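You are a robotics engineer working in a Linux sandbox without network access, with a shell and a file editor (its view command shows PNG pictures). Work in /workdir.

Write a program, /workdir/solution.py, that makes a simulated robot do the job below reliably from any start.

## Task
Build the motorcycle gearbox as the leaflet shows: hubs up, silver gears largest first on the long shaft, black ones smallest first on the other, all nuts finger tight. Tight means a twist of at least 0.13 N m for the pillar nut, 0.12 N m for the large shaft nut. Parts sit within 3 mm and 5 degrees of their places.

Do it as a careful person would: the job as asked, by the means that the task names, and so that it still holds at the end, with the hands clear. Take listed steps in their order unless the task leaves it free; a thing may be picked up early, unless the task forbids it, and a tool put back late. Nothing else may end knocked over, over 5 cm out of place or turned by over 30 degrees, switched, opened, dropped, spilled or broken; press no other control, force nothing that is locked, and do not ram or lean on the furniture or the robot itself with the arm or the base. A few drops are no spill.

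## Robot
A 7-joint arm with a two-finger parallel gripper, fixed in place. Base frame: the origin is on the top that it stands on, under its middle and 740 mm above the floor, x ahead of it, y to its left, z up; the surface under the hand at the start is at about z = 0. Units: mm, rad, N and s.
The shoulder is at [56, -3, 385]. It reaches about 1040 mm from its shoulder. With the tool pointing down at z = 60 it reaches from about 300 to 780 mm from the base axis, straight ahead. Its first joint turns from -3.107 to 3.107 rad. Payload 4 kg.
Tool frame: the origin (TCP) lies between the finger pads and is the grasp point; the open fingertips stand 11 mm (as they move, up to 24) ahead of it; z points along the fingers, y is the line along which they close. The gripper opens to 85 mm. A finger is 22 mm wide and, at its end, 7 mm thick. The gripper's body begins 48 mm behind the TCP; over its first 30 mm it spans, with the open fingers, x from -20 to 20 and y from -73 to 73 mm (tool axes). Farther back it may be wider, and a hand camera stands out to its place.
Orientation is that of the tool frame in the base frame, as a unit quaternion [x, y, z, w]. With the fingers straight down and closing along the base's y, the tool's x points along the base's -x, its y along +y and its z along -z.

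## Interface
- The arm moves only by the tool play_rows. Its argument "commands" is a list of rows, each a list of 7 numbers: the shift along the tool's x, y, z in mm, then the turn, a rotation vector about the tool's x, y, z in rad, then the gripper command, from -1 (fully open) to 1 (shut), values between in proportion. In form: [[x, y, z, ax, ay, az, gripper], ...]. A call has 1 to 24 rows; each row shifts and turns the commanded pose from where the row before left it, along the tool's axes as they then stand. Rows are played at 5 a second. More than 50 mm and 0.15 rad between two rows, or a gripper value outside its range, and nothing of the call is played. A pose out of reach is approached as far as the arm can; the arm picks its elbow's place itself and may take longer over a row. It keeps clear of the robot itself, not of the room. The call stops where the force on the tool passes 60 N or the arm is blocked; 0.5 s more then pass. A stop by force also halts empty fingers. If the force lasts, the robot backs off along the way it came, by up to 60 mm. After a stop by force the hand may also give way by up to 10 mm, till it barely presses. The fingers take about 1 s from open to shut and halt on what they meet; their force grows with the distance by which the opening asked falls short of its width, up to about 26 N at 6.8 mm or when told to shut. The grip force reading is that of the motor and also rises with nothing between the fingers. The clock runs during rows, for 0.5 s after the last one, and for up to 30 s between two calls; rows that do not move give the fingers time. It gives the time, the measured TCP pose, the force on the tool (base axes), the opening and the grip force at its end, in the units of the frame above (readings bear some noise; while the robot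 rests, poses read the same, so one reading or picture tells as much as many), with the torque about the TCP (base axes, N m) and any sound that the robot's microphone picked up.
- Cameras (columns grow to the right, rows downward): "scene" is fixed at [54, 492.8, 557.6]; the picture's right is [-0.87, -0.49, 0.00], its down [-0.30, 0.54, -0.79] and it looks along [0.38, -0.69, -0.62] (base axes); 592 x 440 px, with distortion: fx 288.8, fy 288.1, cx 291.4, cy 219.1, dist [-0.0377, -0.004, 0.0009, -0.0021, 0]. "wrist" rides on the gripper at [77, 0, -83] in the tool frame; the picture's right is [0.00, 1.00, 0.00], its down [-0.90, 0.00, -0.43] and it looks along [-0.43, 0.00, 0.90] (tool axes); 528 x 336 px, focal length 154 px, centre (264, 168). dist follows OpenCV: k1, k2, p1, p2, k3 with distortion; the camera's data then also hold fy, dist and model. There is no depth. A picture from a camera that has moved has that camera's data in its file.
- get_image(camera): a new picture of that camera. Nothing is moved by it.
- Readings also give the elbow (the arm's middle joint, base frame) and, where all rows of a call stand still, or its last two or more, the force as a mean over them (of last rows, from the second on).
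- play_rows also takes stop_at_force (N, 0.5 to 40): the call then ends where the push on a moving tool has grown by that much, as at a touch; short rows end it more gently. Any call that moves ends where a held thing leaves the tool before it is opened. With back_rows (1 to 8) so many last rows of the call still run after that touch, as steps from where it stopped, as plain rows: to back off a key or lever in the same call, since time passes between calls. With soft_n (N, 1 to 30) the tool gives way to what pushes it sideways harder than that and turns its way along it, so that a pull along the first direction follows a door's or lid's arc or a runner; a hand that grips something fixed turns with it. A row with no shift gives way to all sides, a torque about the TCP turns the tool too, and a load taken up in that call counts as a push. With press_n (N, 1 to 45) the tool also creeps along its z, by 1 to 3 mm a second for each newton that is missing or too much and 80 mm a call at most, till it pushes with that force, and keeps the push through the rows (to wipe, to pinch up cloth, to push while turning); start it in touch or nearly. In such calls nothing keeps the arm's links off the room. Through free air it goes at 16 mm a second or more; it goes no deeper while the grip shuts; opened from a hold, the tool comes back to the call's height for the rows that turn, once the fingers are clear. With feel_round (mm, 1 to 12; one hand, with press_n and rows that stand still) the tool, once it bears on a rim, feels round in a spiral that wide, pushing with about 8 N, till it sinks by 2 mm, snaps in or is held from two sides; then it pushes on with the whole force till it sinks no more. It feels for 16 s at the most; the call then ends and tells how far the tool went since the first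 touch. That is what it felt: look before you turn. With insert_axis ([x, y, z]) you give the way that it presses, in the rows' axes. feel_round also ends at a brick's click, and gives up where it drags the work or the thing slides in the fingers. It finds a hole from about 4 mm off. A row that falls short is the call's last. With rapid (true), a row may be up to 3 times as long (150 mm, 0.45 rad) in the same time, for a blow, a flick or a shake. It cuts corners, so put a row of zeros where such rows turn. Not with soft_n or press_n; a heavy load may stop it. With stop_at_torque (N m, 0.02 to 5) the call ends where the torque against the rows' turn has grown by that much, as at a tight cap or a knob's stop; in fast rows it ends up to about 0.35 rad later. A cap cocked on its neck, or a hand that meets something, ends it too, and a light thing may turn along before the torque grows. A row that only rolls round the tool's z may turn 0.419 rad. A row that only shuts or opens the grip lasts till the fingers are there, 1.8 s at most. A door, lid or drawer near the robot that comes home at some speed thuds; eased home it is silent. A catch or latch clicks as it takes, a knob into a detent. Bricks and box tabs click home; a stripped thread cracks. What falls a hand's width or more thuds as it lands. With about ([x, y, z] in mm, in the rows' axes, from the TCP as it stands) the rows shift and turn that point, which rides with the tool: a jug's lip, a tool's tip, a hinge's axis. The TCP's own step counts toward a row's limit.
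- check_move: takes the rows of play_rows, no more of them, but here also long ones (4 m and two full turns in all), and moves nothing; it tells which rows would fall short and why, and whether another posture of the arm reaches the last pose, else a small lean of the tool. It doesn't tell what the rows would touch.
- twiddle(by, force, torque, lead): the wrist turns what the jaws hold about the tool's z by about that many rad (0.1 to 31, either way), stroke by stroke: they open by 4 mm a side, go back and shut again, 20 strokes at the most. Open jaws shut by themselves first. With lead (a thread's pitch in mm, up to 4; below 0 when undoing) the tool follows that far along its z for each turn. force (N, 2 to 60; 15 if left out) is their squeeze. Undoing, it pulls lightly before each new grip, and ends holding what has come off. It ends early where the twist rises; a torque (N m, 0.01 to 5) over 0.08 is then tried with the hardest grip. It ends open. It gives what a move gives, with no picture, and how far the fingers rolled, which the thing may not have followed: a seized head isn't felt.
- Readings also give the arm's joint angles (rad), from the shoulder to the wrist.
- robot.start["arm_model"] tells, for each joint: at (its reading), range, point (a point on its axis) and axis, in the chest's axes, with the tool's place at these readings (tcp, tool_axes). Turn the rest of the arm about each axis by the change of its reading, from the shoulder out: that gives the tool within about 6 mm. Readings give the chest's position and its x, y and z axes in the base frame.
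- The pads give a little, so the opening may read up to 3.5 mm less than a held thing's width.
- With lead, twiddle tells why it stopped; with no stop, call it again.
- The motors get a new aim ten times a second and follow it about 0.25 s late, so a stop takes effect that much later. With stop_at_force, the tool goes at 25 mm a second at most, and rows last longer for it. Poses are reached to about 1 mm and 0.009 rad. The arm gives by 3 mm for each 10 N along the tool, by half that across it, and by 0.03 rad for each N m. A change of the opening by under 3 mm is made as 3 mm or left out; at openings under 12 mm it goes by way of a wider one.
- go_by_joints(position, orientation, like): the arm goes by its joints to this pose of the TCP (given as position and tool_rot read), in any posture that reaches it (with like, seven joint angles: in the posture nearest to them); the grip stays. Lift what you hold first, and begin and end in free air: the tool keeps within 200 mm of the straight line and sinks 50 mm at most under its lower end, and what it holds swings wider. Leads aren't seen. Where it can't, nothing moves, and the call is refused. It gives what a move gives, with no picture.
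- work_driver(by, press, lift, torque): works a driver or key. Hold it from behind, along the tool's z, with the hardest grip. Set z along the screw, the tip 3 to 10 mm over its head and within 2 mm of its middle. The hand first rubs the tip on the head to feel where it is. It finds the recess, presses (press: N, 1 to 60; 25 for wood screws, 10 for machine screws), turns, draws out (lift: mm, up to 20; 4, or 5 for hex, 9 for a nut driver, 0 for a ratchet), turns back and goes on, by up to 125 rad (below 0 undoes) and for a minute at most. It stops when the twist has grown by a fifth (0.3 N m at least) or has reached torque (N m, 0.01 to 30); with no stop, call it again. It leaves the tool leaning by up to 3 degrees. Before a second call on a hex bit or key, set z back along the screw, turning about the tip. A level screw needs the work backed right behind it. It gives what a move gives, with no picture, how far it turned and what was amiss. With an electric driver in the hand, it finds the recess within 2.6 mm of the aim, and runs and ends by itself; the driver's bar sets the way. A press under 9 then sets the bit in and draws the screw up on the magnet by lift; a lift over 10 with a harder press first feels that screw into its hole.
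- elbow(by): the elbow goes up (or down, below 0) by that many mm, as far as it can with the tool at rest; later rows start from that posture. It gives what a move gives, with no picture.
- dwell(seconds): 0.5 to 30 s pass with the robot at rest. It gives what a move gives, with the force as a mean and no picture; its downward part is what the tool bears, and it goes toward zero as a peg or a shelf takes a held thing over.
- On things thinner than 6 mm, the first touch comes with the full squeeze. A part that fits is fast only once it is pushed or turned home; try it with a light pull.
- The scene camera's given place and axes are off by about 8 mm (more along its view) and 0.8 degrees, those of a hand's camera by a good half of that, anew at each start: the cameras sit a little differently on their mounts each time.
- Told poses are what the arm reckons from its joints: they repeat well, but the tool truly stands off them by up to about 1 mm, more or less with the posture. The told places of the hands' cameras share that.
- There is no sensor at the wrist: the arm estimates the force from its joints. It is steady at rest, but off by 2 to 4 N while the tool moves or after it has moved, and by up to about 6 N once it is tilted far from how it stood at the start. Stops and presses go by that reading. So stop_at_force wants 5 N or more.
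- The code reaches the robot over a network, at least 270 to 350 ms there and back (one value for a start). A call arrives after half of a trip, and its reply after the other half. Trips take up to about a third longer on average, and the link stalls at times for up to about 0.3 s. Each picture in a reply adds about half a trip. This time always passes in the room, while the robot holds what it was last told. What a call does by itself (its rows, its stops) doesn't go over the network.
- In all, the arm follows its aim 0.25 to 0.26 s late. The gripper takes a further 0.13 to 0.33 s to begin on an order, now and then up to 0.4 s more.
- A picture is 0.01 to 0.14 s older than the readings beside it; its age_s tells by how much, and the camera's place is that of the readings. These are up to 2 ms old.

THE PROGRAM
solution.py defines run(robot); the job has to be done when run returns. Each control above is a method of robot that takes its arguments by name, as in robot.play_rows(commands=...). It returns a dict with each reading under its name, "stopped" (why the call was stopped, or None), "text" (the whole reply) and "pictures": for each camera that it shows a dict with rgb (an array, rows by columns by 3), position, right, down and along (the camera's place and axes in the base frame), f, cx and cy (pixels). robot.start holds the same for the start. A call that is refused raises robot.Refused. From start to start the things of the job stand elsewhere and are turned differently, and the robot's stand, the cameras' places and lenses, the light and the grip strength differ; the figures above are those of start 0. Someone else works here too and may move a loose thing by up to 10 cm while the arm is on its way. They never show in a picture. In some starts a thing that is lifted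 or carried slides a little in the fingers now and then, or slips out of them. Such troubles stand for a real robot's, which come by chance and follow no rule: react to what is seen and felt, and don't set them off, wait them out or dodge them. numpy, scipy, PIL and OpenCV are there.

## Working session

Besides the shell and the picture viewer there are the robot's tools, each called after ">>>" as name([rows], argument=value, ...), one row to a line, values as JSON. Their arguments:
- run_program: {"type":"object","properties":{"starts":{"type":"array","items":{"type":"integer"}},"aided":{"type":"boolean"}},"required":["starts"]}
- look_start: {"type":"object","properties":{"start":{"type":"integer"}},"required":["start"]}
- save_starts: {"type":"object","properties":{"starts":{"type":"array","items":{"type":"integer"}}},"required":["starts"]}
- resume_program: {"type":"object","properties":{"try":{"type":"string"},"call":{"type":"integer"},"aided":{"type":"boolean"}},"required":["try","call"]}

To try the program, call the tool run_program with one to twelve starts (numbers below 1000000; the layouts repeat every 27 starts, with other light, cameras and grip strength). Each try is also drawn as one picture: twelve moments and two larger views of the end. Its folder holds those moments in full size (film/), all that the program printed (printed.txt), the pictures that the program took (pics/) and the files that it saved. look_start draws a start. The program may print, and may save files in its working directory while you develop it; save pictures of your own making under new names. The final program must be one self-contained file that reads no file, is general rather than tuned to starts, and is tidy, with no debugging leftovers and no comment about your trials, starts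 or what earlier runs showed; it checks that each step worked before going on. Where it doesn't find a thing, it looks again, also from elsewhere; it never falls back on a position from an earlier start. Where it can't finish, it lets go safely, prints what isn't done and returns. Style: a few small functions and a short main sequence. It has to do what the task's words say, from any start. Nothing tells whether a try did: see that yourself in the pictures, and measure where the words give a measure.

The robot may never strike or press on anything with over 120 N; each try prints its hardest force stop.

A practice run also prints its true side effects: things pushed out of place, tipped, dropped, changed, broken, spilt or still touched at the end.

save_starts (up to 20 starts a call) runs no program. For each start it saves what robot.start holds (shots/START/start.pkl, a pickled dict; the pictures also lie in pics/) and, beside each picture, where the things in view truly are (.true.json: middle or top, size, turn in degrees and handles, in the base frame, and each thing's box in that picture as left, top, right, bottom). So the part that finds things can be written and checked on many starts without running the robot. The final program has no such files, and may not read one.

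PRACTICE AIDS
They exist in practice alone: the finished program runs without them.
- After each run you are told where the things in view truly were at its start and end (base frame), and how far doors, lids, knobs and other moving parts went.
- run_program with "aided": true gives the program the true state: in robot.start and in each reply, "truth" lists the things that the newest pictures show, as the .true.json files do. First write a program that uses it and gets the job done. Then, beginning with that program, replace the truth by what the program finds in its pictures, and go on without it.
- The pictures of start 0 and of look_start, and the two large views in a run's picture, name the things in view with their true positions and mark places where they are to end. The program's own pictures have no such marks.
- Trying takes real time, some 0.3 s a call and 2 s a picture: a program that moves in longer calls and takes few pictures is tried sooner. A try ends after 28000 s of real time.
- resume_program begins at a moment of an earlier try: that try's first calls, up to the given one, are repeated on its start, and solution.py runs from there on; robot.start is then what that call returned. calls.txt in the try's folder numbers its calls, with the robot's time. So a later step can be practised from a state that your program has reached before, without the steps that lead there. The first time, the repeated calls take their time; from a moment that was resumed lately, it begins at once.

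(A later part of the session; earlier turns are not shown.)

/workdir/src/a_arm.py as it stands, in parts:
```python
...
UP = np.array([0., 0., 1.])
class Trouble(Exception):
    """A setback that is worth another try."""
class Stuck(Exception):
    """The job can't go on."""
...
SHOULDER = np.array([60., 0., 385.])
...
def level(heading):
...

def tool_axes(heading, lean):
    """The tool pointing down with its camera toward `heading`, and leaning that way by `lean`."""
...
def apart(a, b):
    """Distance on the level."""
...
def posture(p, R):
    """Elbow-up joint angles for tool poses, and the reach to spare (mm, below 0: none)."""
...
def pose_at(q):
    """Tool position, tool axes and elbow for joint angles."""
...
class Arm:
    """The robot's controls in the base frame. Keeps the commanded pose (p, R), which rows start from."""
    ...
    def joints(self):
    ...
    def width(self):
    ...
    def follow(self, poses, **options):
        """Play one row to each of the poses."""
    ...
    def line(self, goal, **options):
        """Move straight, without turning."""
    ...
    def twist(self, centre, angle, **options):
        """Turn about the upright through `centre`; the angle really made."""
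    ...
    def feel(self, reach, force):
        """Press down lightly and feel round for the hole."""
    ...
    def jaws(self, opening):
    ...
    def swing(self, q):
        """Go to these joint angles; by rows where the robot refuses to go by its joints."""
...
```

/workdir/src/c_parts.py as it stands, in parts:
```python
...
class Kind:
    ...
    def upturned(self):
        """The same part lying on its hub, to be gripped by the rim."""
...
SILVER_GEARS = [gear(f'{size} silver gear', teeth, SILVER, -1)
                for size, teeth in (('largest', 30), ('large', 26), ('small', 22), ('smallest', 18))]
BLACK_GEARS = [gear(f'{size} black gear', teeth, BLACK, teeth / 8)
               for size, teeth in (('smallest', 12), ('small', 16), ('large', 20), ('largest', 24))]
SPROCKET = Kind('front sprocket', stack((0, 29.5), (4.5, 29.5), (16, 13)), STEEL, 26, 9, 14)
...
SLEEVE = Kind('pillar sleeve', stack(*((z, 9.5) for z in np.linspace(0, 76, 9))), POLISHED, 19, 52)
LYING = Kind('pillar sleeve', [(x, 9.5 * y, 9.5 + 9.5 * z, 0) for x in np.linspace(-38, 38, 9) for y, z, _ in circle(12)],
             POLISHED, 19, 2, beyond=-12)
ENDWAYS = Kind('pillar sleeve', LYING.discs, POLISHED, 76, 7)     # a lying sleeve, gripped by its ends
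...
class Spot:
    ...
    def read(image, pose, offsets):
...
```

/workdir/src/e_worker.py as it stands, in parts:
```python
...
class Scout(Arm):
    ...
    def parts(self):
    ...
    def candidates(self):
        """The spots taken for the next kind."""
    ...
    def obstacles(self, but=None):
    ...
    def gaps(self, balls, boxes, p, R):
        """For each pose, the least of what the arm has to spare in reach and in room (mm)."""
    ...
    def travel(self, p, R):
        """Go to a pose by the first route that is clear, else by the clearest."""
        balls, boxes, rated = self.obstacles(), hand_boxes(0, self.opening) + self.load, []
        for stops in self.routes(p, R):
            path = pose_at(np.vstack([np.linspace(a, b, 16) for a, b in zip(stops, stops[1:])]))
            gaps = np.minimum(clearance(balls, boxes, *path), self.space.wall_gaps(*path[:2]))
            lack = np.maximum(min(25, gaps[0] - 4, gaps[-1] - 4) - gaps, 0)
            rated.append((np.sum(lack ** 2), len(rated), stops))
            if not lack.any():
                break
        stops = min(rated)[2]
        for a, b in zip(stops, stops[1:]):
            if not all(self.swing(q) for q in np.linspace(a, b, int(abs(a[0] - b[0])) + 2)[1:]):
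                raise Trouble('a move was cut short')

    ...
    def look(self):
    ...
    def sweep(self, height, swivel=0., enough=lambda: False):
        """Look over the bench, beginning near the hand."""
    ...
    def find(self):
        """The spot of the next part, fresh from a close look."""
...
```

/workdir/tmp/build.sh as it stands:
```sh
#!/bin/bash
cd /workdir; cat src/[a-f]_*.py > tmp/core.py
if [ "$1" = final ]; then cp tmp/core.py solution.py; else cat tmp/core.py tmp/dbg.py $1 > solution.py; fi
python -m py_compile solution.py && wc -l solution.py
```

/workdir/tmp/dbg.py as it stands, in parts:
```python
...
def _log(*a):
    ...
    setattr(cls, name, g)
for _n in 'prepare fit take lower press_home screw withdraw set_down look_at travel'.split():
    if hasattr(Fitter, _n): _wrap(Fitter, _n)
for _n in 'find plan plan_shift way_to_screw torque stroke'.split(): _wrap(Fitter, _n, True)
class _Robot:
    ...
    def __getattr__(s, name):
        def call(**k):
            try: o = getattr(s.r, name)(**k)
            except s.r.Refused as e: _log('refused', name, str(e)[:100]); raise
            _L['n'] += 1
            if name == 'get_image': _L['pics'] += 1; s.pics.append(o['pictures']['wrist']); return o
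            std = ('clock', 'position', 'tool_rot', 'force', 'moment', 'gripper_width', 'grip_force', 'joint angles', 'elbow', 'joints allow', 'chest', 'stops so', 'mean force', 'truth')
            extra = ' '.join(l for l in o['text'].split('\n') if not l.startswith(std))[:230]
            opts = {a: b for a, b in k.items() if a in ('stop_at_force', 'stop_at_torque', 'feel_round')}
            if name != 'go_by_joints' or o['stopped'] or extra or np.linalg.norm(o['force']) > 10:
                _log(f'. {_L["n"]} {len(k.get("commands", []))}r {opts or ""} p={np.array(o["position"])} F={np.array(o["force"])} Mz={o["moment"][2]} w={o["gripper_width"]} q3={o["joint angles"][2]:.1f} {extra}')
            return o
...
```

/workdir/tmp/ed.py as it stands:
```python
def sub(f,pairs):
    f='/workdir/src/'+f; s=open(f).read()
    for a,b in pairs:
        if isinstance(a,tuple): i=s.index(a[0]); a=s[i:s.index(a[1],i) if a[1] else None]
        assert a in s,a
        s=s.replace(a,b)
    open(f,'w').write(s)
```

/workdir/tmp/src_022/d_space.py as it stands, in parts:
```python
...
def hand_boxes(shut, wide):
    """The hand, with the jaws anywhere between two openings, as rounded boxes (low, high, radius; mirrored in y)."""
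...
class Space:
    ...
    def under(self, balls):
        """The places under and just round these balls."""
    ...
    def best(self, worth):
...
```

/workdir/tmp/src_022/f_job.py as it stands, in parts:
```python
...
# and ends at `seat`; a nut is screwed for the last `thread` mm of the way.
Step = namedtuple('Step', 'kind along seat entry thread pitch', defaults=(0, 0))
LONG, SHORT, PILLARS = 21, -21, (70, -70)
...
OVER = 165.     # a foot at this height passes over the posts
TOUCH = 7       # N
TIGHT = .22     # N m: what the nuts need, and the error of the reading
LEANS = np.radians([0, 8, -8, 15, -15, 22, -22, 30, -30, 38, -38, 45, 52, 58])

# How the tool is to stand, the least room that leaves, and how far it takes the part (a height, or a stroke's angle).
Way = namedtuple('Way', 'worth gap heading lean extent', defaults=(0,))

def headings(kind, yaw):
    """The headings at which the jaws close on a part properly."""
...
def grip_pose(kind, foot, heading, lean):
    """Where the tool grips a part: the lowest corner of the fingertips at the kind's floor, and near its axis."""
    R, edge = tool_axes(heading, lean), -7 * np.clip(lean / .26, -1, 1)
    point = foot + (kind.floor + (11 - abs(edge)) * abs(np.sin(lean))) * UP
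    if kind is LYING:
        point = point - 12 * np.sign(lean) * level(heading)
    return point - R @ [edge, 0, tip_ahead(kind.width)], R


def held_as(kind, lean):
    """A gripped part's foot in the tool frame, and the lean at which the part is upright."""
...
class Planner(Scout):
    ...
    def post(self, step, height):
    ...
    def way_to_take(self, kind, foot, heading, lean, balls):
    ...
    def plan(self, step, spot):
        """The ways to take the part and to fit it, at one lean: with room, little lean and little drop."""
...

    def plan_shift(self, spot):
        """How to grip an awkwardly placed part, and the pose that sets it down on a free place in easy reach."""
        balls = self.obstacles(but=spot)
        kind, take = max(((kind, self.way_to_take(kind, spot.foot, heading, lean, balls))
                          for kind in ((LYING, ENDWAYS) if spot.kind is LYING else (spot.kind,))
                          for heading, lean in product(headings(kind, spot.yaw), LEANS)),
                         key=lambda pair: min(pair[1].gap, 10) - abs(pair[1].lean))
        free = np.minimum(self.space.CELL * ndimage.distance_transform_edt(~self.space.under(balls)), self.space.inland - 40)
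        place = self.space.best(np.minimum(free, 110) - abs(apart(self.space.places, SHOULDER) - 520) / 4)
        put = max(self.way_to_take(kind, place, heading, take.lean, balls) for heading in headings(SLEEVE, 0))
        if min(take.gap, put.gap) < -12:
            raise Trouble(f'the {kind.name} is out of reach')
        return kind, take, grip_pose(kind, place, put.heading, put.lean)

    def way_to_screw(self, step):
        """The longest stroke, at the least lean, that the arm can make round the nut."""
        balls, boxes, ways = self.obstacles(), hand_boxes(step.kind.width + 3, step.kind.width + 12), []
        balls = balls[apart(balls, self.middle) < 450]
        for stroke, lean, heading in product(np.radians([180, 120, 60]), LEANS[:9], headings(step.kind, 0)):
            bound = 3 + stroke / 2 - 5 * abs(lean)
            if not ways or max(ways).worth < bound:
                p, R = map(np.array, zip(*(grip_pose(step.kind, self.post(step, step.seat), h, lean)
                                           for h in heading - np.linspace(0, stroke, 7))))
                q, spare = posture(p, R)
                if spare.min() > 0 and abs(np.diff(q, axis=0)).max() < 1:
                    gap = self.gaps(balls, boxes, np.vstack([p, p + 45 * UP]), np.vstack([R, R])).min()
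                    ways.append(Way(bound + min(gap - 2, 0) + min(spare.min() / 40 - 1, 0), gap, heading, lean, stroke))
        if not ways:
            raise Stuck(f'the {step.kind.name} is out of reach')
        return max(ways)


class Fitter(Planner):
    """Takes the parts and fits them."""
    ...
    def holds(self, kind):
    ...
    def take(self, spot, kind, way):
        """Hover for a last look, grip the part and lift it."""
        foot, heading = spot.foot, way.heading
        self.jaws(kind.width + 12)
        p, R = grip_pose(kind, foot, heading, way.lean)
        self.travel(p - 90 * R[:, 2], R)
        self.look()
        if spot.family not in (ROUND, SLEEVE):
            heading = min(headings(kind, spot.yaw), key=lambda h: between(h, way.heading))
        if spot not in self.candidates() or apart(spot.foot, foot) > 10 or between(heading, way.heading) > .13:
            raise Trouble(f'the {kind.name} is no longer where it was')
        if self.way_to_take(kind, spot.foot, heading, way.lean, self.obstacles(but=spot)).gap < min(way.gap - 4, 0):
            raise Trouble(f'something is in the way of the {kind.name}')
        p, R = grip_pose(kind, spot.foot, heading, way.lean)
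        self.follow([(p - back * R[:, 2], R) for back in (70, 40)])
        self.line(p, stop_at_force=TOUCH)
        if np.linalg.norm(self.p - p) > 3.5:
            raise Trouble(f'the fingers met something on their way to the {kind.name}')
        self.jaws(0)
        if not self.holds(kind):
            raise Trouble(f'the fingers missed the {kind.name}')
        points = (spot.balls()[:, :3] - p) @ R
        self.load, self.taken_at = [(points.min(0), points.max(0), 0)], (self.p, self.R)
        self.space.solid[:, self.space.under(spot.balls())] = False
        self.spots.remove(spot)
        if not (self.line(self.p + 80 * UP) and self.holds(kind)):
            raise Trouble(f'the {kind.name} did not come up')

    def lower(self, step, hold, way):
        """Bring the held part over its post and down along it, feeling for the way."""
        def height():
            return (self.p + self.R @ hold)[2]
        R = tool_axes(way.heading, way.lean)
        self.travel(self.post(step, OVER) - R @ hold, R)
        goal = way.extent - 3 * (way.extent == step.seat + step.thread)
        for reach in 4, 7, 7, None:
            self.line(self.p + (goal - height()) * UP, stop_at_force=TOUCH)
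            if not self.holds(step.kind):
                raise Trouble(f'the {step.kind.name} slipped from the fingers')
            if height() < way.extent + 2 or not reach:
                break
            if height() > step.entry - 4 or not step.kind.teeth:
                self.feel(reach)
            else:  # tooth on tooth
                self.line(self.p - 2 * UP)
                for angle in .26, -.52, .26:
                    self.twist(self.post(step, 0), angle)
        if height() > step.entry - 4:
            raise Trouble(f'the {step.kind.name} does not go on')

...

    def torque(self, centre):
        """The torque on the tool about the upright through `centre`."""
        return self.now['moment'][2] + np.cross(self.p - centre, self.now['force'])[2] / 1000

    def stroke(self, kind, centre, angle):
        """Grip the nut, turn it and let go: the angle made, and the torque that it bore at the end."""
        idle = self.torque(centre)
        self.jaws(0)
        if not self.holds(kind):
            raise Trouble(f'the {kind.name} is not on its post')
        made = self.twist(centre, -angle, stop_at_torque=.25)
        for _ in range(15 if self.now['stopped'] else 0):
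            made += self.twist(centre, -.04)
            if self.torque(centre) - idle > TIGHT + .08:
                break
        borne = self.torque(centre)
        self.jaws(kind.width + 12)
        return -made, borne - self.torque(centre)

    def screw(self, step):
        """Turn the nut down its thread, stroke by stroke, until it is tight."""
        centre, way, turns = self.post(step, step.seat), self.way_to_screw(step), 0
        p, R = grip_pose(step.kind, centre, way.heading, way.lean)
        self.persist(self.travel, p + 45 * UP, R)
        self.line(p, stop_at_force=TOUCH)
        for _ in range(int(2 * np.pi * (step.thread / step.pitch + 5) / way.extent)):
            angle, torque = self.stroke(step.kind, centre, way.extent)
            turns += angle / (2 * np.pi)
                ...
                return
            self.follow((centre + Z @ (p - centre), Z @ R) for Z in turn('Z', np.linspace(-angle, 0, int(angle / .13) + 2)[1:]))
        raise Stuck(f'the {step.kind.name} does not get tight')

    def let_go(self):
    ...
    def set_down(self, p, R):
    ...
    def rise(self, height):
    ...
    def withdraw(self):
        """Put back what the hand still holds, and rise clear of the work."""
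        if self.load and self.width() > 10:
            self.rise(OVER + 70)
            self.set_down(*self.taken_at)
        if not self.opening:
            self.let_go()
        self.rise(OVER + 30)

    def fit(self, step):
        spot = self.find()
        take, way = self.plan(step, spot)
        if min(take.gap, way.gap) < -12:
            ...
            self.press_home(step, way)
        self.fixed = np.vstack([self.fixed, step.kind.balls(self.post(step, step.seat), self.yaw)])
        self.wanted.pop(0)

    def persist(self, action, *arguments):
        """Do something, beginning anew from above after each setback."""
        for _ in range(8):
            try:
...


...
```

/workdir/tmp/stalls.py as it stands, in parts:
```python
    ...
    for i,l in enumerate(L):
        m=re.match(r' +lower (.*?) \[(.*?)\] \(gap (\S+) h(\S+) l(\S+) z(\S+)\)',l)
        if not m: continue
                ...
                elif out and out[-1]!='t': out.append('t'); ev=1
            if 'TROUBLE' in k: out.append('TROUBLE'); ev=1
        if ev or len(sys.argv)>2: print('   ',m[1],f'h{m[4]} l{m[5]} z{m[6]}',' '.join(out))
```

```bash
cd /workdir/tmp; python - <<'E'
from ed import sub
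sub('f_job.py',[
("""Step = namedtuple('Step', 'kind along seat entry thread pitch', defaults=(0, 0))""",
"""Step = namedtuple('Step', 'kind along seat entry thread pitch', defaults=(0, 0))"""),
("TIGHT = .22 ","TIGHT = .18 "),
("""45, 52, 58])
""","""45, 52, 58])
FLAT_LEANS = np.radians([58, 64, 70])   # a gear gripped like this
TIPPED = np.radians(-65)                # and let go like this tips over
"""),
("""    if kind is LYING:
        point = point - 12 * np.sign(lean) * level(heading)
    return point - R @""","""    return point + kind.beyond * np.sign(lean) * level(heading) - R @"""),
(("    def plan_shift","    def way_to_screw"),'''    def plan_shift(self, spot, kinds, leans):
        """The roomiest way to grip a part as one of these kinds, and a free place in easy reach to bring it to."""
        balls = self.obstacles(but=spot)
        kind, take = max(((kind, self.way_to_take(kind, spot.foot, heading, lean, balls))
                          for kind in kinds for heading, lean in product(headings(kind, spot.yaw), leans)),
                         key=lambda pair: min(pair[1].gap, 10) - abs(pair[1].lean - leans[0]))
        free = np.minimum(self.space.CELL * ndimage.distance_transform_edt(~self.space.under(balls)), self.space.inland - 40)
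        return kind, take, self.space.best(np.minimum(free, 110) - abs(apart(self.space.places, SHOULDER) - 520) / 4)

'''),
("""        if np.linalg.norm(self.p - p) > 3.5:
            raise Trouble(f'the fingers met something on their way to the {kind.name}')
        self.jaws(0)
        if not self.holds(kind):
            raise Trouble(f'the fingers missed the {kind.name}')
""","""        if np.linalg.norm(self.p - p) < 3.5:
            self.jaws(0)
        if self.opening or not self.holds(kind):
            spot.failed_grips += 1
            raise Trouble(f'the fingers missed the {kind.name}')
"""),
(("    def lower(self","    def torque("),'''    def shift(self, spot, kind, take, place, lean):
        """Bring a part to another place."""
        balls = self.obstacles(but=spot)
        put = max(self.way_to_take(kind, place, heading, lean, balls) for heading in headings(SLEEVE, 0))
        if min(take.gap, put.gap) < -12:
            raise Trouble(f'the {kind.name} is out of reach')
        self.take(spot, kind, take)
        self.set_down(*grip_pose(kind, place, put.heading, lean))

    def make_room(self, spot, kinds):
        kind, take, place = self.plan_shift(spot, kinds, LEANS)
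        self.shift(spot, kind, take, place, take.lean)
        raise Trouble(f'there is no room to fit the {kind.name}')

    def turn_over(self, spot):
        kind, take, place = self.plan_shift(spot, [spot.kind.upturned()], FLAT_LEANS)
        if take.gap < 0:
            self.make_room(spot, [kind])
        self.shift(spot, kind, take, place + 50 * UP, TIPPED)
        raise Trouble(f'the {kind.name} lies on its hub')

    def lower(self, step, hold, way):
        """Lower the held part along its post, feeling for the way; the height that its foot came to."""
        def height():
            return (self.p + self.R @ hold)[2]
        goal = way.extent - 3 * (way.extent == step.seat + step.thread)
        for reach in 4, 4, 7, 7, None:
            self.line(self.p + (goal - height()) * UP, stop_at_force=TOUCH)
            if height() < way.extent + 2 or not reach or not self.holds(step.kind):
                return height()
            if step.kind in BLACK_GEARS and height() < step.seat + 13:  # tooth on tooth
                self.line(self.p - 2 * UP)
                for angle in .26, -.52, .26:
                    self.twist(self.post(step, 0), angle)
            else:
                self.feel(reach, 8 if height() > step.entry - 4 else 12)

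    def press_home(self, step, way):
        """Straddle the post and press on the part just let go; how far it is felt to stand above its seat."""
        kind = step.kind
        opening = 14 if kind is SLEEVE else 20 if kind.width < 30 else 24
        p, R = grip_pose(kind, self.post(step, step.seat + kind.height - kind.floor), way.heading, way.lean)
        if kind.width < opening + 4 or self.gaps(self.fixed, hand_boxes(opening, opening)[1:], [p], R)[0] < 1:
            return 0
        for force in 12, 25:
            self.line(np.r_[self.p[:2], max(self.p[2] + kind.height - kind.floor, p[2]) + 8])
            self.jaws(opening)
            self.line(np.r_[self.p[:2], p[2] - 5], stop_at_force=force)
            if self.p[2] < p[2] + 3:
                return 0
        return self.p[2] - p[2]

    def regrip(self, step, hold, height):
        self.jaws(step.kind.width + 10)
        self.line(self.post(step, height) - self.R @ hold, stop_at_force=TOUCH)
        self.jaws(0)
        if not self.holds(step.kind):
            raise Trouble(f'the {step.kind.name} is not on its post')

    def check_fall(self, step, hold, way):
        """Make sure that a part which slipped out right over its post has fallen on to it."""
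        def on_bench():
            return len(self.candidates()) == self.wanted.count(step.kind)
        if way.extent == step.seat + step.thread:
            self.regrip(step, hold, way.extent)
            return self.let_go()
        self.withdraw()
        self.sweep(320, enough=on_bench)
        if on_bench():
            raise Trouble(f'the {step.kind.name} slipped from the fingers')

    def put_on(self, step, hold, way):
        """Bring the held part on to its post and down to its seat, gripping it anew where it hangs."""
        R = tool_axes(way.heading, way.lean)
        self.travel(self.post(step, OVER) - R @ hold, R)
        for _ in range(3):
            height, held = self.lower(step, hold, way), self.holds(step.kind)
            if height > step.entry - 4 and held:
                raise Trouble(f'the {step.kind.name} does not go on')
            self.let_go()
            if height > step.entry - 4:
                return self.check_fall(step, hold, way)
            if height < step.seat + 2 or not (excess := self.press_home(step, way)):
                return None
            self.regrip(step, hold, step.seat + excess)
        raise Stuck(f'the {step.kind.name} does not go down to its seat')

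'''),
("> TIGHT + .08","> TIGHT + .12"),
("""self.way_to_screw(step), 0
""","""self.way_to_screw(step), []
"""),
("centre, way, turns =","centre, way, strokes ="),
(("        for _ in range(int(2 * np.pi * (step.thread","            self.follow((centre + Z"),
'''        needed = 2 * np.pi * (step.thread / step.pitch + .3)
        while len(strokes) < 2.5 * needed / way.extent:
            angle, torque = self.stroke(step.kind, centre, way.extent)
            strokes.append((angle, torque))
            if np.sum(strokes, 0)[0] > needed and min(torque, np.mean(strokes[-3:], 0)[1]) > TIGHT:
                return
'''),
("""        if self.load and self.width() > 10:
            self.rise(OVER + 70)
""","""        if self.load and self.width() > 10:
            self.rise(OVER + 70)
        if self.load and self.width() > 10:
"""),
(("        take, way = self.plan(step, spot)","        self.fixed = np.vstack([self.fixed, step"),
'''        if spot.kind.teeth and spot.failed_grips > 1:
            self.turn_over(spot)
        take, way = self.plan(step, spot)
        if min(take.gap, way.gap) < -12:
            self.make_room(spot, [LYING, ENDWAYS] if spot.kind is LYING else [spot.kind])
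        self.take(spot, spot.kind, take)
        self.put_on(step, held_as(spot.kind, take.lean)[0], way)
        if step.thread:
            self.screw(step)
'''),
("for _ in range(8):","for _ in range(12):"),
])
E
sed -i 's/FLAT_LEANS = np.radians(\[58, 64, 70\])/FLAT_LEANS = np.radians([70, 64, 58])/' ../src/f_job.py
sed -i "s/'prepare fit take lower press_home screw withdraw set_down look_at travel'/'prepare fit take put_on regrip check_fall turn_over screw withdraw set_down look_at travel'/; s/'find plan plan_shift way_to_screw torque stroke'/'find plan plan_shift way_to_screw stroke lower press_home'/" dbg.py
python - <<'E'
s=open('/workdir/tmp/dbg.py').read()
s=s.replace("""q3={o["joint angles"][2]:.1f} {extra}')""","""q3={o["joint angles"][2]:.1f} {extra}' + (f' q={o["joint angles"]}' if name == 'go_by_joints' else ''))""")
open('/workdir/tmp/dbg.py','w').write(s)
s=open('/workdir/tmp/stalls.py').read()
s=s.replace("r' +lower (.*?)","r' +put_on (.*?)").replace("r\"   \\. \\d+","r\"   +\\. \\d+").replace("if 'TROUBLE' in k:","if 'lower ->' in k: out.append('|')\n            if 'press_home ->' in k: out.append('ph'+k.split()[-1])\n            if 'TROUBLE' in k:")
open('/workdir/tmp/stalls.py','w').write(s)
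E
cat > x1.py <<'E'

def run(robot):
    r = _Robot(robot); r.pics = []
    a = Arm(r); a.opening = 0
    q0 = a.joints(); print('q0', q0.tolist())
    b = posture(np.array([569.6,-184.1,197.8]), tool_axes(np.radians(-90), np.radians(58)))[0]
    a.swing(b); print('q1', a.now['joint angles'], a.now['position'], a.now['stopped']); print('goal', b.tolist())
    print((a.joints()-q0)/(b-q0)*100)
    print(pose_at(np.linspace(q0, b, 12))[0])
E
./build.sh tmp/x1.py
```

```text
1150 solution.py
```

>>> resume_program(try="022_start151", call=163)

```text
start 151: the program ran to its end; ended at 406 s after 1 calls; force stops 0; side effects: none; picture: runs/023_start151/film.png
truly, at the start (base frame, mm): largest silver gear middle [242.0, -146.0, 9.0], turned -172.0 degrees; smallest black gear middle [402.0, -206.0, 9.0], turned 126.0 degrees; large silver gear middle [496.0, -53.0, 9.0], turned 12.0 degrees; small black gear middle [679.0, -384.0, 9.0], turned 55.0 degrees; small silver gear middle [500.0, -332.0, 9.0], turned -56.0 degrees; large black gear middle [892.0, -486.0, 9.0], turned 57.0 degrees; smallest silver gear middle [190.0, -231.0, 9.0], turned -125.0 degrees; largest black gear middle [987.0, -44.0, 9.0], turned -113.0 degrees; pillar sleeve middle [910.0, -191.0, 38.0], turned 90.0 degrees; red shaft bearing middle [168.0, -327.0, 5.0], turned 161.0 degrees; pillar sleeve middle [863.0, -175.0, 38.0], turned -42.0 degrees; red shaft bearing middle [326.0, -220.0, 5.0], turned -147.0 degrees; bearing bridge middle [716.0, -296.0, 6.0], turned 12.0 degrees; front sprocket middle [338.0, -346.0, 8.0], turned 73.0 degrees; pillar nut middle [590.0, -89.0, 6.0], turned -179.0 degrees; pillar nut middle [342.0, -147.0, 6.0], turned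 -78.0 degrees
truly, at the end (base frame, mm): largest silver gear middle [529.0, -200.0, 32.0], turned -163.0 degrees; smallest black gear middle [571.0, -200.0, 32.0], turned 155.0 degrees; large silver gear middle [529.0, -200.0, 50.0], turned -6.0 degrees; small black gear middle [571.0, -200.0, 50.0], turned -45.0 degrees; small silver gear middle [529.0, -200.0, 68.0], turned -45.0 degrees; large black gear middle [908.0, -498.0, 9.0], turned 57.0 degrees; smallest silver gear middle [190.0, -231.0, 9.0], turned -125.0 degrees; largest black gear middle [987.0, -44.0, 9.0], turned -113.0 degrees; pillar sleeve middle [910.0, -191.0, 38.0], turned 90.0 degrees; red shaft bearing middle [168.0, -327.0, 5.0], turned 161.0 degrees; pillar sleeve middle [863.0, -175.0, 38.0], turned -42.0 degrees; red shaft bearing middle [326.0, -220.0, 5.0], turned -147.0 degrees; bearing bridge middle [716.0, -296.0, 6.0], turned 12.0 degrees; front sprocket middle [338.0, -346.0, 8.0], turned 73.0 degrees; pillar nut middle [590.0, -89.0, 6.0], turned -179.0 degrees; pillar nut middle [342.0, -147.0, 6.0], turned -78.0 degrees
q0 [-0.433, 1.438, 0.239, 0.689, -0.449, 0.026, 0.176]
q1 [0.182, 0.962, 0.052, 1.606, 1.1, 1.155, -2.505] [569.8, -184.0, 197.6] None
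goal [0.1527560827773001, 0.961141275987883, 0.0, 1.6068481973430229, 1.1294690132276501, 1.1863127447252906, -2.524600968013808]
[105.   99.8  78.2  99.9  98.1  97.3  99.3]
[[ 876.3 -478.5  115.7]
 [ 868.3 -416.8   85.9]
 [ 847.6 -359.5   60.5]
 [ 816.5 -308.9   41.6]
 [ 777.7 -266.8   30.5]
 [ 734.6 -234.3   28.3]
 [ 691.1 -211.6   35.6]
 [ 650.6 -197.8   52.3]
 [ 616.4 -191.    77.9]
 [ 590.9 -188.7  111.6]
 [ 575.3 -187.6  152. ]
 [ 569.6 -184.1  197.8]]
```

```bash
cd /workdir/tmp; python - <<'E'
from ed import sub
sub('e_worker.py',[
("""            if not all(self.swing(q) for q in np.linspace(a, b, int(abs(a[0] - b[0])) + 2)[1:]):
""","""            way = pose_at(np.linspace(a, b, 9))[0]
            bow = np.linalg.norm((way - np.linspace(way[0], way[-1], 9)) * [1, 1, 4], axis=1).max()
            if not all(self.swing(q) for q in np.linspace(a, b, int(np.sqrt(bow / 100)) + 2)[1:]):
"""),
("""        \"\"\"Go to a pose by the first route that is clear, else by the clearest.\"\"\"""",
"""        \"\"\"Go to a pose by the first route that is clear, else by the clearest. The route is cut into
        nearly straight stretches, so that the robot takes no way of its own.\"\"\""""),
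])
E
cat > x1.py <<'E'

def run(robot):
    r = _Robot(robot); r.pics = []
    try:
        F = Fitter(r); F.persist(F.prepare)
        pick = int(abs(robot.start['position'][0] * 10)) % 2
        kinds = [[SILVER_GEARS[0], BLACK_GEARS[0], SILVER_GEARS[3]], [BLACK_GEARS[1], SPROCKET, BLACK_GEARS[3]]][pick]
        for kind in kinds:
            F.wanted.remove(kind); F.wanted.insert(0, kind)
            F.parts()[0].failed_grips = 2
            def attempt():
                spot = F.find()
                if spot.failed_grips > 1: F.turn_over(spot)
                take = max(F.way_to_take(kind, spot.foot, h, l, F.obstacles(but=spot)) for h in headings(kind, 0) for l in LEANS[:4])
                F.take(spot, kind, take); F.set_down(*F.taken_at); _log('DONE', kind.name, 'hub up')
            try: F.persist(attempt)
            except Stuck as e: _log('STUCK', e)
            F.withdraw(); F.look()
    except Exception: _log('CRASH', traceback.format_exc()); print('CRASH', traceback.format_exc()[-400:])
    finally: pickle.dump(r.pics, open('pics.pkl', 'wb')); _log('END cpu', time.process_time())
E
./build.sh tmp/x1.py
```

```text
1164 solution.py
```

>>> run_program(starts=[164,167,170,171])

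```text
start 164: the program ran to its end; ended at 550 s after 259 calls; force stops 0; side effects: gb gear24 is still touched; picture: runs/024_start164/film.png
truly, at the start (base frame, mm): largest silver gear middle [482.0, 41.0, 9.0], turned 36.0 degrees; smallest black gear middle [322.0, 496.0, 9.0], turned -139.0 degrees; large silver gear middle [369.0, 277.0, 9.0], turned -11.0 degrees; small black gear middle [134.0, 514.0, 9.0], turned 0.0 degrees; small silver gear middle [270.0, -47.0, 9.0], turned 173.0 degrees; large black gear middle [264.0, 554.0, 9.0], turned -86.0 degrees; smallest silver gear middle [379.0, -39.0, 9.0], turned -66.0 degrees; largest black gear middle [50.0, 428.0, 9.0], turned -125.0 degrees; pillar sleeve middle [260.0, 634.0, 38.0], turned -92.0 degrees; red shaft bearing middle [394.0, 378.0, 5.0], turned 147.0 degrees; pillar sleeve middle [116.0, 572.0, 38.0], turned 175.0 degrees; red shaft bearing middle [208.0, 86.0, 5.0], turned -16.0 degrees; bearing bridge middle [489.0, 655.0, 6.0], turned -79.0 degrees; front sprocket middle [392.0, 147.0, 8.0], turned -150.0 degrees; pillar nut middle [390.0, 484.0, 6.0], turned 114.0 degrees; pillar nut middle [436.0, 294.0, 6.0], turned -67.0 degrees
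truly, at the end (base frame, mm): largest silver gear middle [482.0, 41.0, 9.0], turned 36.0 degrees; smallest black gear middle [322.0, 496.0, 9.0], turned -139.0 degrees; large silver gear middle [369.0, 277.0, 9.0], turned -11.0 degrees; small black gear middle [-59.0, 543.0, 9.0], turned -165.0 degrees; large black gear middle [264.0, 554.0, 9.0], turned -86.0 degrees; smallest silver gear middle [379.0, -39.0, 9.0], turned -66.0 degrees; largest black gear middle [-325.0, 404.0, 284.0], turned -145.0 degrees; pillar sleeve middle [260.0, 634.0, 38.0], turned -92.0 degrees; red shaft bearing middle [394.0, 378.0, 5.0], turned 147.0 degrees; pillar sleeve middle [116.0, 572.0, 38.0], turned 175.0 degrees; bearing bridge middle [489.0, 655.0, 6.0], turned -79.0 degrees; front sprocket middle [383.0, 150.0, 8.0], turned -144.0 degrees; pillar nut middle [390.0, 484.0, 6.0], turned 114.0 degrees; pillar nut middle [436.0, 294.0, 6.0], turned -67.0 degrees
CRASH ^^^^^^^^^^^^^^^^^^^^^^^^^^^^^^^^
  File "solution.py", line 1127, in call
    try: o = getattr(s.r, name)(**k)
             ~~~~~~~~~~~~~~~~~~^^^^^
           ~~~~~~~~~~~~^^
Refused: row 1 steps farther than a row can; nothing moved

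start 167: the program ran to its end; ended at 554 s after 239 calls; force stops 0; side effects: none; picture: runs/024_start167/film.png
truly, at the start (base frame, mm): largest silver gear middle [298.0, 78.0, 9.0], turned -155.0 degrees; smallest black gear middle [272.0, 820.0, 9.0], turned 139.0 degrees; large silver gear middle [391.0, 430.0, 9.0], turned -6.0 degrees; small black gear middle [63.0, 462.0, 9.0], turned -145.0 degrees; small silver gear middle [399.0, 313.0, 9.0], turned -90.0 degrees; large black gear middle [179.0, 740.0, 9.0], turned -23.0 degrees; smallest silver gear middle [281.0, 193.0, 9.0], turned -31.0 degrees; largest black gear middle [272.0, 656.0, 9.0], turned 125.0 degrees; pillar sleeve middle [208.0, 582.0, 38.0], turned -30.0 degrees; red shaft bearing middle [359.0, -40.0, 5.0], turned -137.0 degrees; pillar sleeve middle [395.0, 669.0, 38.0], turned -25.0 degrees; red shaft bearing middle [410.0, 131.0, 5.0], turned -99.0 degrees; bearing bridge middle [475.0, 667.0, 6.0], turned 81.0 degrees; front sprocket middle [398.0, 41.0, 8.0], turned -5.0 degrees; pillar nut middle [272.0, 556.0, 6.0], turned -175.0 degrees; pillar nut middle [366.0, 223.0, 6.0], turned 88.0 degrees
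truly, at the end (base frame, mm): largest silver gear middle [-61.0, 579.0, 9.0], turned -31.0 degrees; smallest black gear middle [128.0, 662.0, 9.0], turned -82.0 degrees; large silver gear middle [391.0, 430.0, 9.0], turned -6.0 degrees; small black gear middle [63.0, 462.0, 9.0], turned -145.0 degrees; small silver gear middle [399.0, 313.0, 9.0], turned -90.0 degrees; large black gear middle [179.0, 740.0, 9.0], turned -23.0 degrees; smallest silver gear middle [77.0, 554.0, 9.0], turned -5.0 degrees; largest black gear middle [272.0, 656.0, 9.0], turned 125.0 degrees; pillar sleeve middle [208.0, 582.0, 38.0], turned -30.0 degrees; red shaft bearing middle [359.0, -40.0, 5.0], turned -137.0 degrees; pillar sleeve middle [395.0, 669.0, 38.0], turned -25.0 degrees; red shaft bearing middle [410.0, 131.0, 5.0], turned -99.0 degrees; bearing bridge middle [475.0, 667.0, 6.0], turned 81.0 degrees; front sprocket middle [398.0, 41.0, 8.0], turned -5.0 degrees; pillar nut middle [272.0, 556.0, 6.0], turned -175.0 degrees; pillar nut middle [366.0, 223.0, 6.0], turned 88.0 degrees

start 170: the program ran to its end; ended at 488 s after 220 calls; force stops 0; side effects: none; picture: runs/024_start170/film.png
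truly, at the start (base frame, mm): largest silver gear middle [41.0, -250.0, 9.0], turned -113.0 degrees; smallest black gear middle [506.0, 311.0, 9.0], turned 144.0 degrees; large silver gear middle [450.0, 85.0, 9.0], turned -127.0 degrees; small black gear middle [365.0, 305.0, 9.0], turned -163.0 degrees; small silver gear middle [413.0, -103.0, 9.0], turned -104.0 degrees; large black gear middle [762.0, 262.0, 9.0], turned -106.0 degrees; smallest silver gear middle [171.0, -319.0, 9.0], turned 85.0 degrees; largest black gear middle [274.0, 198.0, 9.0], turned -43.0 degrees; pillar sleeve middle [598.0, 14.0, 38.0], turned 25.0 degrees; red shaft bearing middle [493.0, -122.0, 5.0], turned -165.0 degrees; pillar sleeve middle [349.0, 122.0, 38.0], turned -162.0 degrees; red shaft bearing middle [340.0, -403.0, 5.0], turned 54.0 degrees; bearing bridge middle [784.0, 109.0, 6.0], turned 33.0 degrees; front sprocket middle [147.0, -182.0, 8.0], turned 175.0 degrees; pillar nut middle [535.0, 82.0, 6.0], turned 28.0 degrees; pillar nut middle [386.0, -170.0, 6.0], turned 134.0 degrees
truly, at the end (base frame, mm): largest silver gear middle [435.0, 426.0, 9.0], turned 100.0 degrees; smallest black gear middle [545.0, 226.0, 9.0], turned -134.0 degrees; large silver gear middle [450.0, 85.0, 9.0], turned -127.0 degrees; small black gear middle [365.0, 305.0, 9.0], turned -163.0 degrees; small silver gear middle [413.0, -103.0, 9.0], turned -104.0 degrees; large black gear middle [762.0, 262.0, 9.0], turned -106.0 degrees; smallest silver gear middle [208.0, -381.0, 9.0], turned -69.0 degrees; pillar sleeve middle [598.0, 14.0, 38.0], turned 25.0 degrees; red shaft bearing middle [493.0, -122.0, 5.0], turned -165.0 degrees; pillar sleeve middle [349.0, 122.0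, 38.0], turned -162.0 degrees; red shaft bearing middle [340.0, -403.0, 5.0], turned 54.0 degrees; bearing bridge middle [784.0, 109.0, 6.0], turned 33.0 degrees; front sprocket middle [147.0, -182.0, 8.0], turned 175.0 degrees; pillar nut middle [535.0, 82.0, 6.0], turned 28.0 degrees; pillar nut middle [386.0, -170.0, 6.0], turned 134.0 degrees; large shaft nut middle [324.0, -245.0, 6.0], turned -153.0 degrees

start 171: the program ran to its end; ended at 593 s after 276 calls; force stops 0; side effects: none; picture: runs/024_start171/film.png
truly, at the start (base frame, mm): largest silver gear middle [739.0, 39.0, 9.0], turned 21.0 degrees; smallest black gear middle [154.0, 143.0, 9.0], turned -43.0 degrees; large silver gear middle [375.0, 195.0, 9.0], turned 111.0 degrees; small black gear middle [248.0, 231.0, 9.0], turned 44.0 degrees; small silver gear middle [493.0, -23.0, 9.0], turned -131.0 degrees; large black gear middle [139.0, 227.0, 9.0], turned -140.0 degrees; smallest silver gear middle [496.0, -150.0, 9.0], turned 141.0 degrees; largest black gear middle [-5.0, 422.0, 9.0], turned 136.0 degrees; pillar sleeve middle [42.0, 276.0, 38.0], turned 59.0 degrees; red shaft bearing middle [505.0, 87.0, 5.0], turned 176.0 degrees; pillar sleeve middle [211.0, 342.0, 38.0], turned 65.0 degrees; red shaft bearing middle [541.0, -108.0, 5.0], turned 130.0 degrees; bearing bridge middle [236.0, 380.0, 6.0], turned 134.0 degrees; front sprocket middle [711.0, -94.0, 8.0], turned 13.0 degrees; pillar nut middle [360.0, 273.0, 6.0], turned -53.0 degrees; pillar nut middle [556.0, -242.0, 6.0], turned 91.0 degrees
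truly, at the end (base frame, mm): largest silver gear middle [482.0, -314.0, 9.0], turned 4.0 degrees; smallest black gear middle [388.0, -400.0, 9.0], turned -92.0 degrees; large silver gear middle [375.0, 195.0, 9.0], turned 111.0 degrees; small black gear middle [248.0, 231.0, 9.0], turned 44.0 degrees; small silver gear middle [493.0, -23.0, 9.0], turned -131.0 degrees; large black gear middle [139.0, 227.0, 9.0], turned -140.0 degrees; smallest silver gear middle [520.0, -451.0, 9.0], turned -132.0 degrees; largest black gear middle [-5.0, 422.0, 9.0], turned 136.0 degrees; pillar sleeve middle [42.0, 276.0, 38.0], turned 59.0 degrees; red shaft bearing middle [505.0, 87.0, 5.0], turned 176.0 degrees; pillar sleeve middle [211.0, 342.0, 38.0], turned 65.0 degrees; red shaft bearing middle [541.0, -108.0, 5.0], turned 130.0 degrees; bearing bridge middle [236.0, 380.0, 6.0], turned 134.0 degrees; front sprocket middle [711.0, -94.0, 8.0], turned 13.0 degrees; pillar nut middle [360.0, 273.0, 6.0], turned -53.0 degrees; pillar nut middle [556.0, -242.0, 6.0], turned 91.0 degrees
```

```bash
cd /workdir/runs; for s in 164 167 170 171; do echo == $s; grep -E "turn_over|plan_shift|TROUBLE|DONE|STUCK|CRASH|heard|left the|out of reach" 024_start$s/log.txt | cut -c1-170; done
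```

```text
== 164
 turn_over <small black gear [133.8 512.8   0. ] y60 s112 n10> [call 47 t=111 pic 21]
  plan_shift -> small black gear (gap 4.4 h375 l58 z0.0) [ -4. 560.   0.]
  TROUBLE the small black gear lies on its hub
 DONE small black gear hub up
 turn_over <front sprocket [390.6 147.3   0. ] y-55 s95 n12> [call 83 t=191 pic 27]
  plan_shift -> front sprocket (gap 11.9 h65 l58 z0.0) [ 20. 664.   0.]
   . 91 3r  p=[389.5 143.2  74.7] F=[2.9 1.9 1.7] Mz=0.47 w=0.0 q3=-0.2 stopped in row 3: the held thing left the tool; the commanded pose is now the measured one
   TROUBLE the front sprocket did not come up
 DONE front sprocket hub up
 turn_over <largest black gear [ 49.6 426.9   0. ] y-8 s147 n14> [call 113 t=253 pic 33]
  plan_shift -> largest black gear (gap 11.9 h-8 l58 z0.0) [ 44. 448.   0.]
  TROUBLE the largest black gear lies on its hub
  TROUBLE the fingers missed the largest black gear
  TROUBLE the fingers missed the largest black gear
 turn_over <largest black gear [ -1.3 454.1   0. ] y44 s169 n6> [call 147 t=333 pic 40]
  plan_shift -> largest black gear (gap 12.6 h59 l58 z0.0) [ 52. 448.   0.]
    . 159 24r  p=[-434.3  522.2  102.6] F=[ 1.2 -2.6  1.5] Mz=0.0 w=51.1 q3=-1.2 out of reach, approached as far as the arm can: row 13 (row 13: joint 7 at its end (1 is 
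    TROUBLE a move was cut short
  . 160 4r  p=[-433.3  523.2  141.1] F=[ 0.  -3.2  1.1] Mz=-0.43 w=51.1 q3=-1.4 out of reach, approached as far as the arm can: row 2 (row 2: joint 7 at its end (1 is at 
  TROUBLE the fingers missed the largest black gear
  TROUBLE the fingers missed the largest black gear
 turn_over <largest black gear [ -4.3 448.4   0. ] y-39 s170 n6> [call 189 t=431 pic 47]
  plan_shift -> largest black gear (gap 12.9 h-9 l58 z0.0) [ 52. 448.   0.]
    . 192 13r  p=[-70.5 460.7 121.3] F=[-0.3  1.1 -2.2] Mz=0.0 w=62.0 q3=-0.8 out of reach, approached as far as the arm can: row 11 (row 11: the arm would meet the robot
    TROUBLE a move was cut short
 turn_over <largest black gear [ -3.9 448.6   0. ] y-12 s203 n7> [call 196 t=458 pic 48]
  plan_shift -> largest black gear (gap 12.9 h-12 l58 z0.0) [ 52. 448.   0.]
    . 199 13r  p=[-68.3 465.4 121.2] F=[-0.2  0.5 -1.6] Mz=0.03 w=62.0 q3=-0.8 out of reach, approached as far as the arm can: row 11 (row 11: the arm would meet the robo
    TROUBLE a move was cut short
 turn_over <largest black gear [ -3.9 448.7   0. ] y-30 s237 n8> [call 203 t=484 pic 49]
  plan_shift -> largest black gear (gap 12.9 h-15 l58 z0.0) [ 52. 448.   0.]
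    . 206 14r  p=[-66.9 471.6 120.9] F=[ 0.4  1.1 -2.4] Mz=-0.2 w=62.0 q3=-0.8 out of reach, approached as far as the arm can: row 11 (row 11: the arm would meet the robo
    TROUBLE a move was cut short
 turn_over <largest black gear [ -4.  448.4   0. ] y24 s272 n9> [call 210 t=510 pic 50]
  plan_shift -> largest black gear (gap 12.9 h54 l58 z0.0) [ 52. 448.   0.]
    . 213 8r  p=[-54.6 380.3  64.9] F=[4.2 2.7 0.9] Mz=0.14 w=62.0 q3=-0.9 out of reach, approached as far as the arm can: row 8 (row 8: the arm would meet the robot's bo
    . 222 24r  p=[-445.2  525.9  104.3] F=[ 0.5 -1.2  0.8] Mz=0.17 w=51.1 q3=-1.3 out of reach, approached as far as the arm can: row 12 (row 12: joint 7 at its end (1 is
    TROUBLE a move was cut short
  . 223 4r  p=[-444.8  526.   146.7] F=[ 0.8 -1.5  1.8] Mz=-0.03 w=51.1 q3=-1.4 out of reach, approached as far as the arm can: row 2 (row 2: joint 7 at its end (1 is at 
 CRASH Traceback (most recent call last):
== 167
 turn_over <largest silver gear [297.5  76.5   0. ] y12 s78 n10> [call 54 t=134 pic 21]
  plan_shift -> largest silver gear (gap 11.6 h72 l58 z0.0) [ 20. 600.   0.]
  TROUBLE the largest silver gear lies on its hub
 DONE largest silver gear hub up
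 turn_over <smallest black gear [273.1 818.6   0. ] y-16 s100 n12> [call 91 t=237 pic 27]
  plan_shift -> smallest black gear (gap 14.6 h74 l58 z0.0) [ 84. 632.   0.]
  TROUBLE the smallest black gear lies on its hub
 DONE smallest black gear hub up
 turn_over <smallest silver gear [279.8 191.5   0. ] y88 s115 n13> [call 129 t=320 pic 33]
  plan_shift -> smallest silver gear (gap 0.7 h88 l58 z0.0) [ 68. 576.   0.]
  TROUBLE the smallest silver gear lies on its hub
  TROUBLE the fingers missed the smallest silver gear
  . 181 1r  p=[ -3.  637.5  43.2] F=[-1.6 -1.2  3.5] Mz=-0.26 w=0.0 q3=-0.0 stopped in row 1: the held thing left the tool; the commanded pose is now the measured one
  TROUBLE the fingers missed the smallest silver gear
  . 191 1r  p=[  3.4 640.   43.3] F=[-2.1  0.5  1.6] Mz=-0.18 w=0.0 q3=0.0 stopped in row 1: the held thing left the tool; the commanded pose is now the measured one
  TROUBLE the fingers missed the smallest silver gear
 turn_over <smallest silver gear [ -3.8 644.    0. ] y30 s172 n6> [call 195 t=475 pic 48]
  plan_shift -> smallest silver gear (gap 10.5 h135 l58 z0.0) [108. 560.   0.]
  TROUBLE the smallest silver gear lies on its hub
 DONE smallest silver gear hub up
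== 170
 turn_over <largest silver gear [  38.7 -249.9    0. ] y71 s57 n5> [call 43 t=103 pic 18]
  plan_shift -> largest silver gear (gap -0.6 h206 l58 z0.0) [436. 424.   0.]
  plan_shift -> largest silver gear (gap 17.6 h191 l-8 z0.0) [436. 424.   0.]
  TROUBLE there is no room to fit the largest silver gear
 DONE largest silver gear hub up
 turn_over <smallest black gear [505.9 309.3   0. ] y-33 s108 n13> [call 75 t=174 pic 24]
  plan_shift -> smallest black gear (gap 14.6 h57 l58 z0.0) [508. 264.   0.]
  TROUBLE the smallest black gear lies on its hub
 DONE smallest black gear hub up
 turn_over <smallest silver gear [ 169.6 -319.     0. ] y79 s72 n10> [call 114 t=256 pic 30]
  plan_shift -> smallest silver gear (gap 13.9 h334 l58 z0.0) [ 188. -408.    0.]
  TROUBLE the smallest silver gear lies on its hub
  TROUBLE the fingers missed the smallest silver gear
  TROUBLE the fingers missed the smallest silver gear
  TROUBLE the fingers missed the smallest silver gear
 turn_over <smallest silver gear [ 150.1 -442.2    0. ] y6 s106 n7> [call 183 t=409 pic 45]
  plan_shift -> smallest silver gear (gap 13.9 h246 l58 z0.0) [ 188. -408.    0.]
  TROUBLE the smallest silver gear lies on its hub
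 DONE smallest silver gear hub up
== 171
 turn_over <largest silver gear [739.   39.1   0. ] y59 s53 n7> [call 52 t=132 pic 21]
  plan_shift -> largest silver gear (gap 11.6 h374 l58 z0.0) [ 428. -368.    0.]
  TROUBLE the largest silver gear lies on its hub
  TROUBLE the fingers missed the largest silver gear
  TROUBLE the fingers missed the largest silver gear
  TROUBLE the fingers missed the largest silver gear
 turn_over <largest silver gear [ 567.8 -339.5    0. ] y4 s90 n7> [call 119 t=272 pic 39]
  plan_shift -> largest silver gear (gap 11.6 h4 l58 z0.0) [ 428. -368.    0.]
  TROUBLE the largest silver gear lies on its hub
 DONE largest silver gear hub up
 turn_over <smallest black gear [153.8 142.8   0. ] y35 s81 n14> [call 155 t=350 pic 45]
  plan_shift -> smallest black gear (gap -8.3 h110 l58 z0.0) [ 388. -400.    0.]
  plan_shift -> smallest black gear (gap 8.4 h365 l-30 z0.0) [ 388. -400.    0.]
  TROUBLE there is no room to fit the smallest black gear
 DONE smallest black gear hub up
 turn_over <smallest silver gear [ 495.2 -150.7    0. ] y-67 s292 n31> [call 185 t=414 pic 51]
  plan_shift -> smallest silver gear (gap 13.9 h8 l58 z0.0) [ 508. -472.    0.]
  TROUBLE the smallest silver gear lies on its hub
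  TROUBLE the fingers missed the smallest silver gear
  . 229 1r  p=[ 522.5 -460.3   42.8] F=[-0.3 -0.2  0.5] Mz=-0.01 w=0.0 q3=0.0 stopped in row 1: the held thing left the tool; the commanded pose is now the measured one
  TROUBLE the fingers missed the smallest silver gear
  . 239 1r  p=[ 523.7 -464.1   43.1] F=[-1.6 -0.7 -0.2] Mz=-0.08 w=0.0 q3=0.0 stopped in row 1: the held thing left the tool; the commanded pose is now the measured one
  TROUBLE the fingers missed the smallest silver gear
 turn_over <smallest silver gear [ 525.4 -465.6    0. ] y36 s194 n6> [call 243 t=527 pic 63]
  plan_shift -> smallest silver gear (gap 13.9 h246 l58 z0.0) [ 508. -472.    0.]
  TROUBLE the smallest silver gear lies on its hub
 DONE smallest silver gear hub up
```

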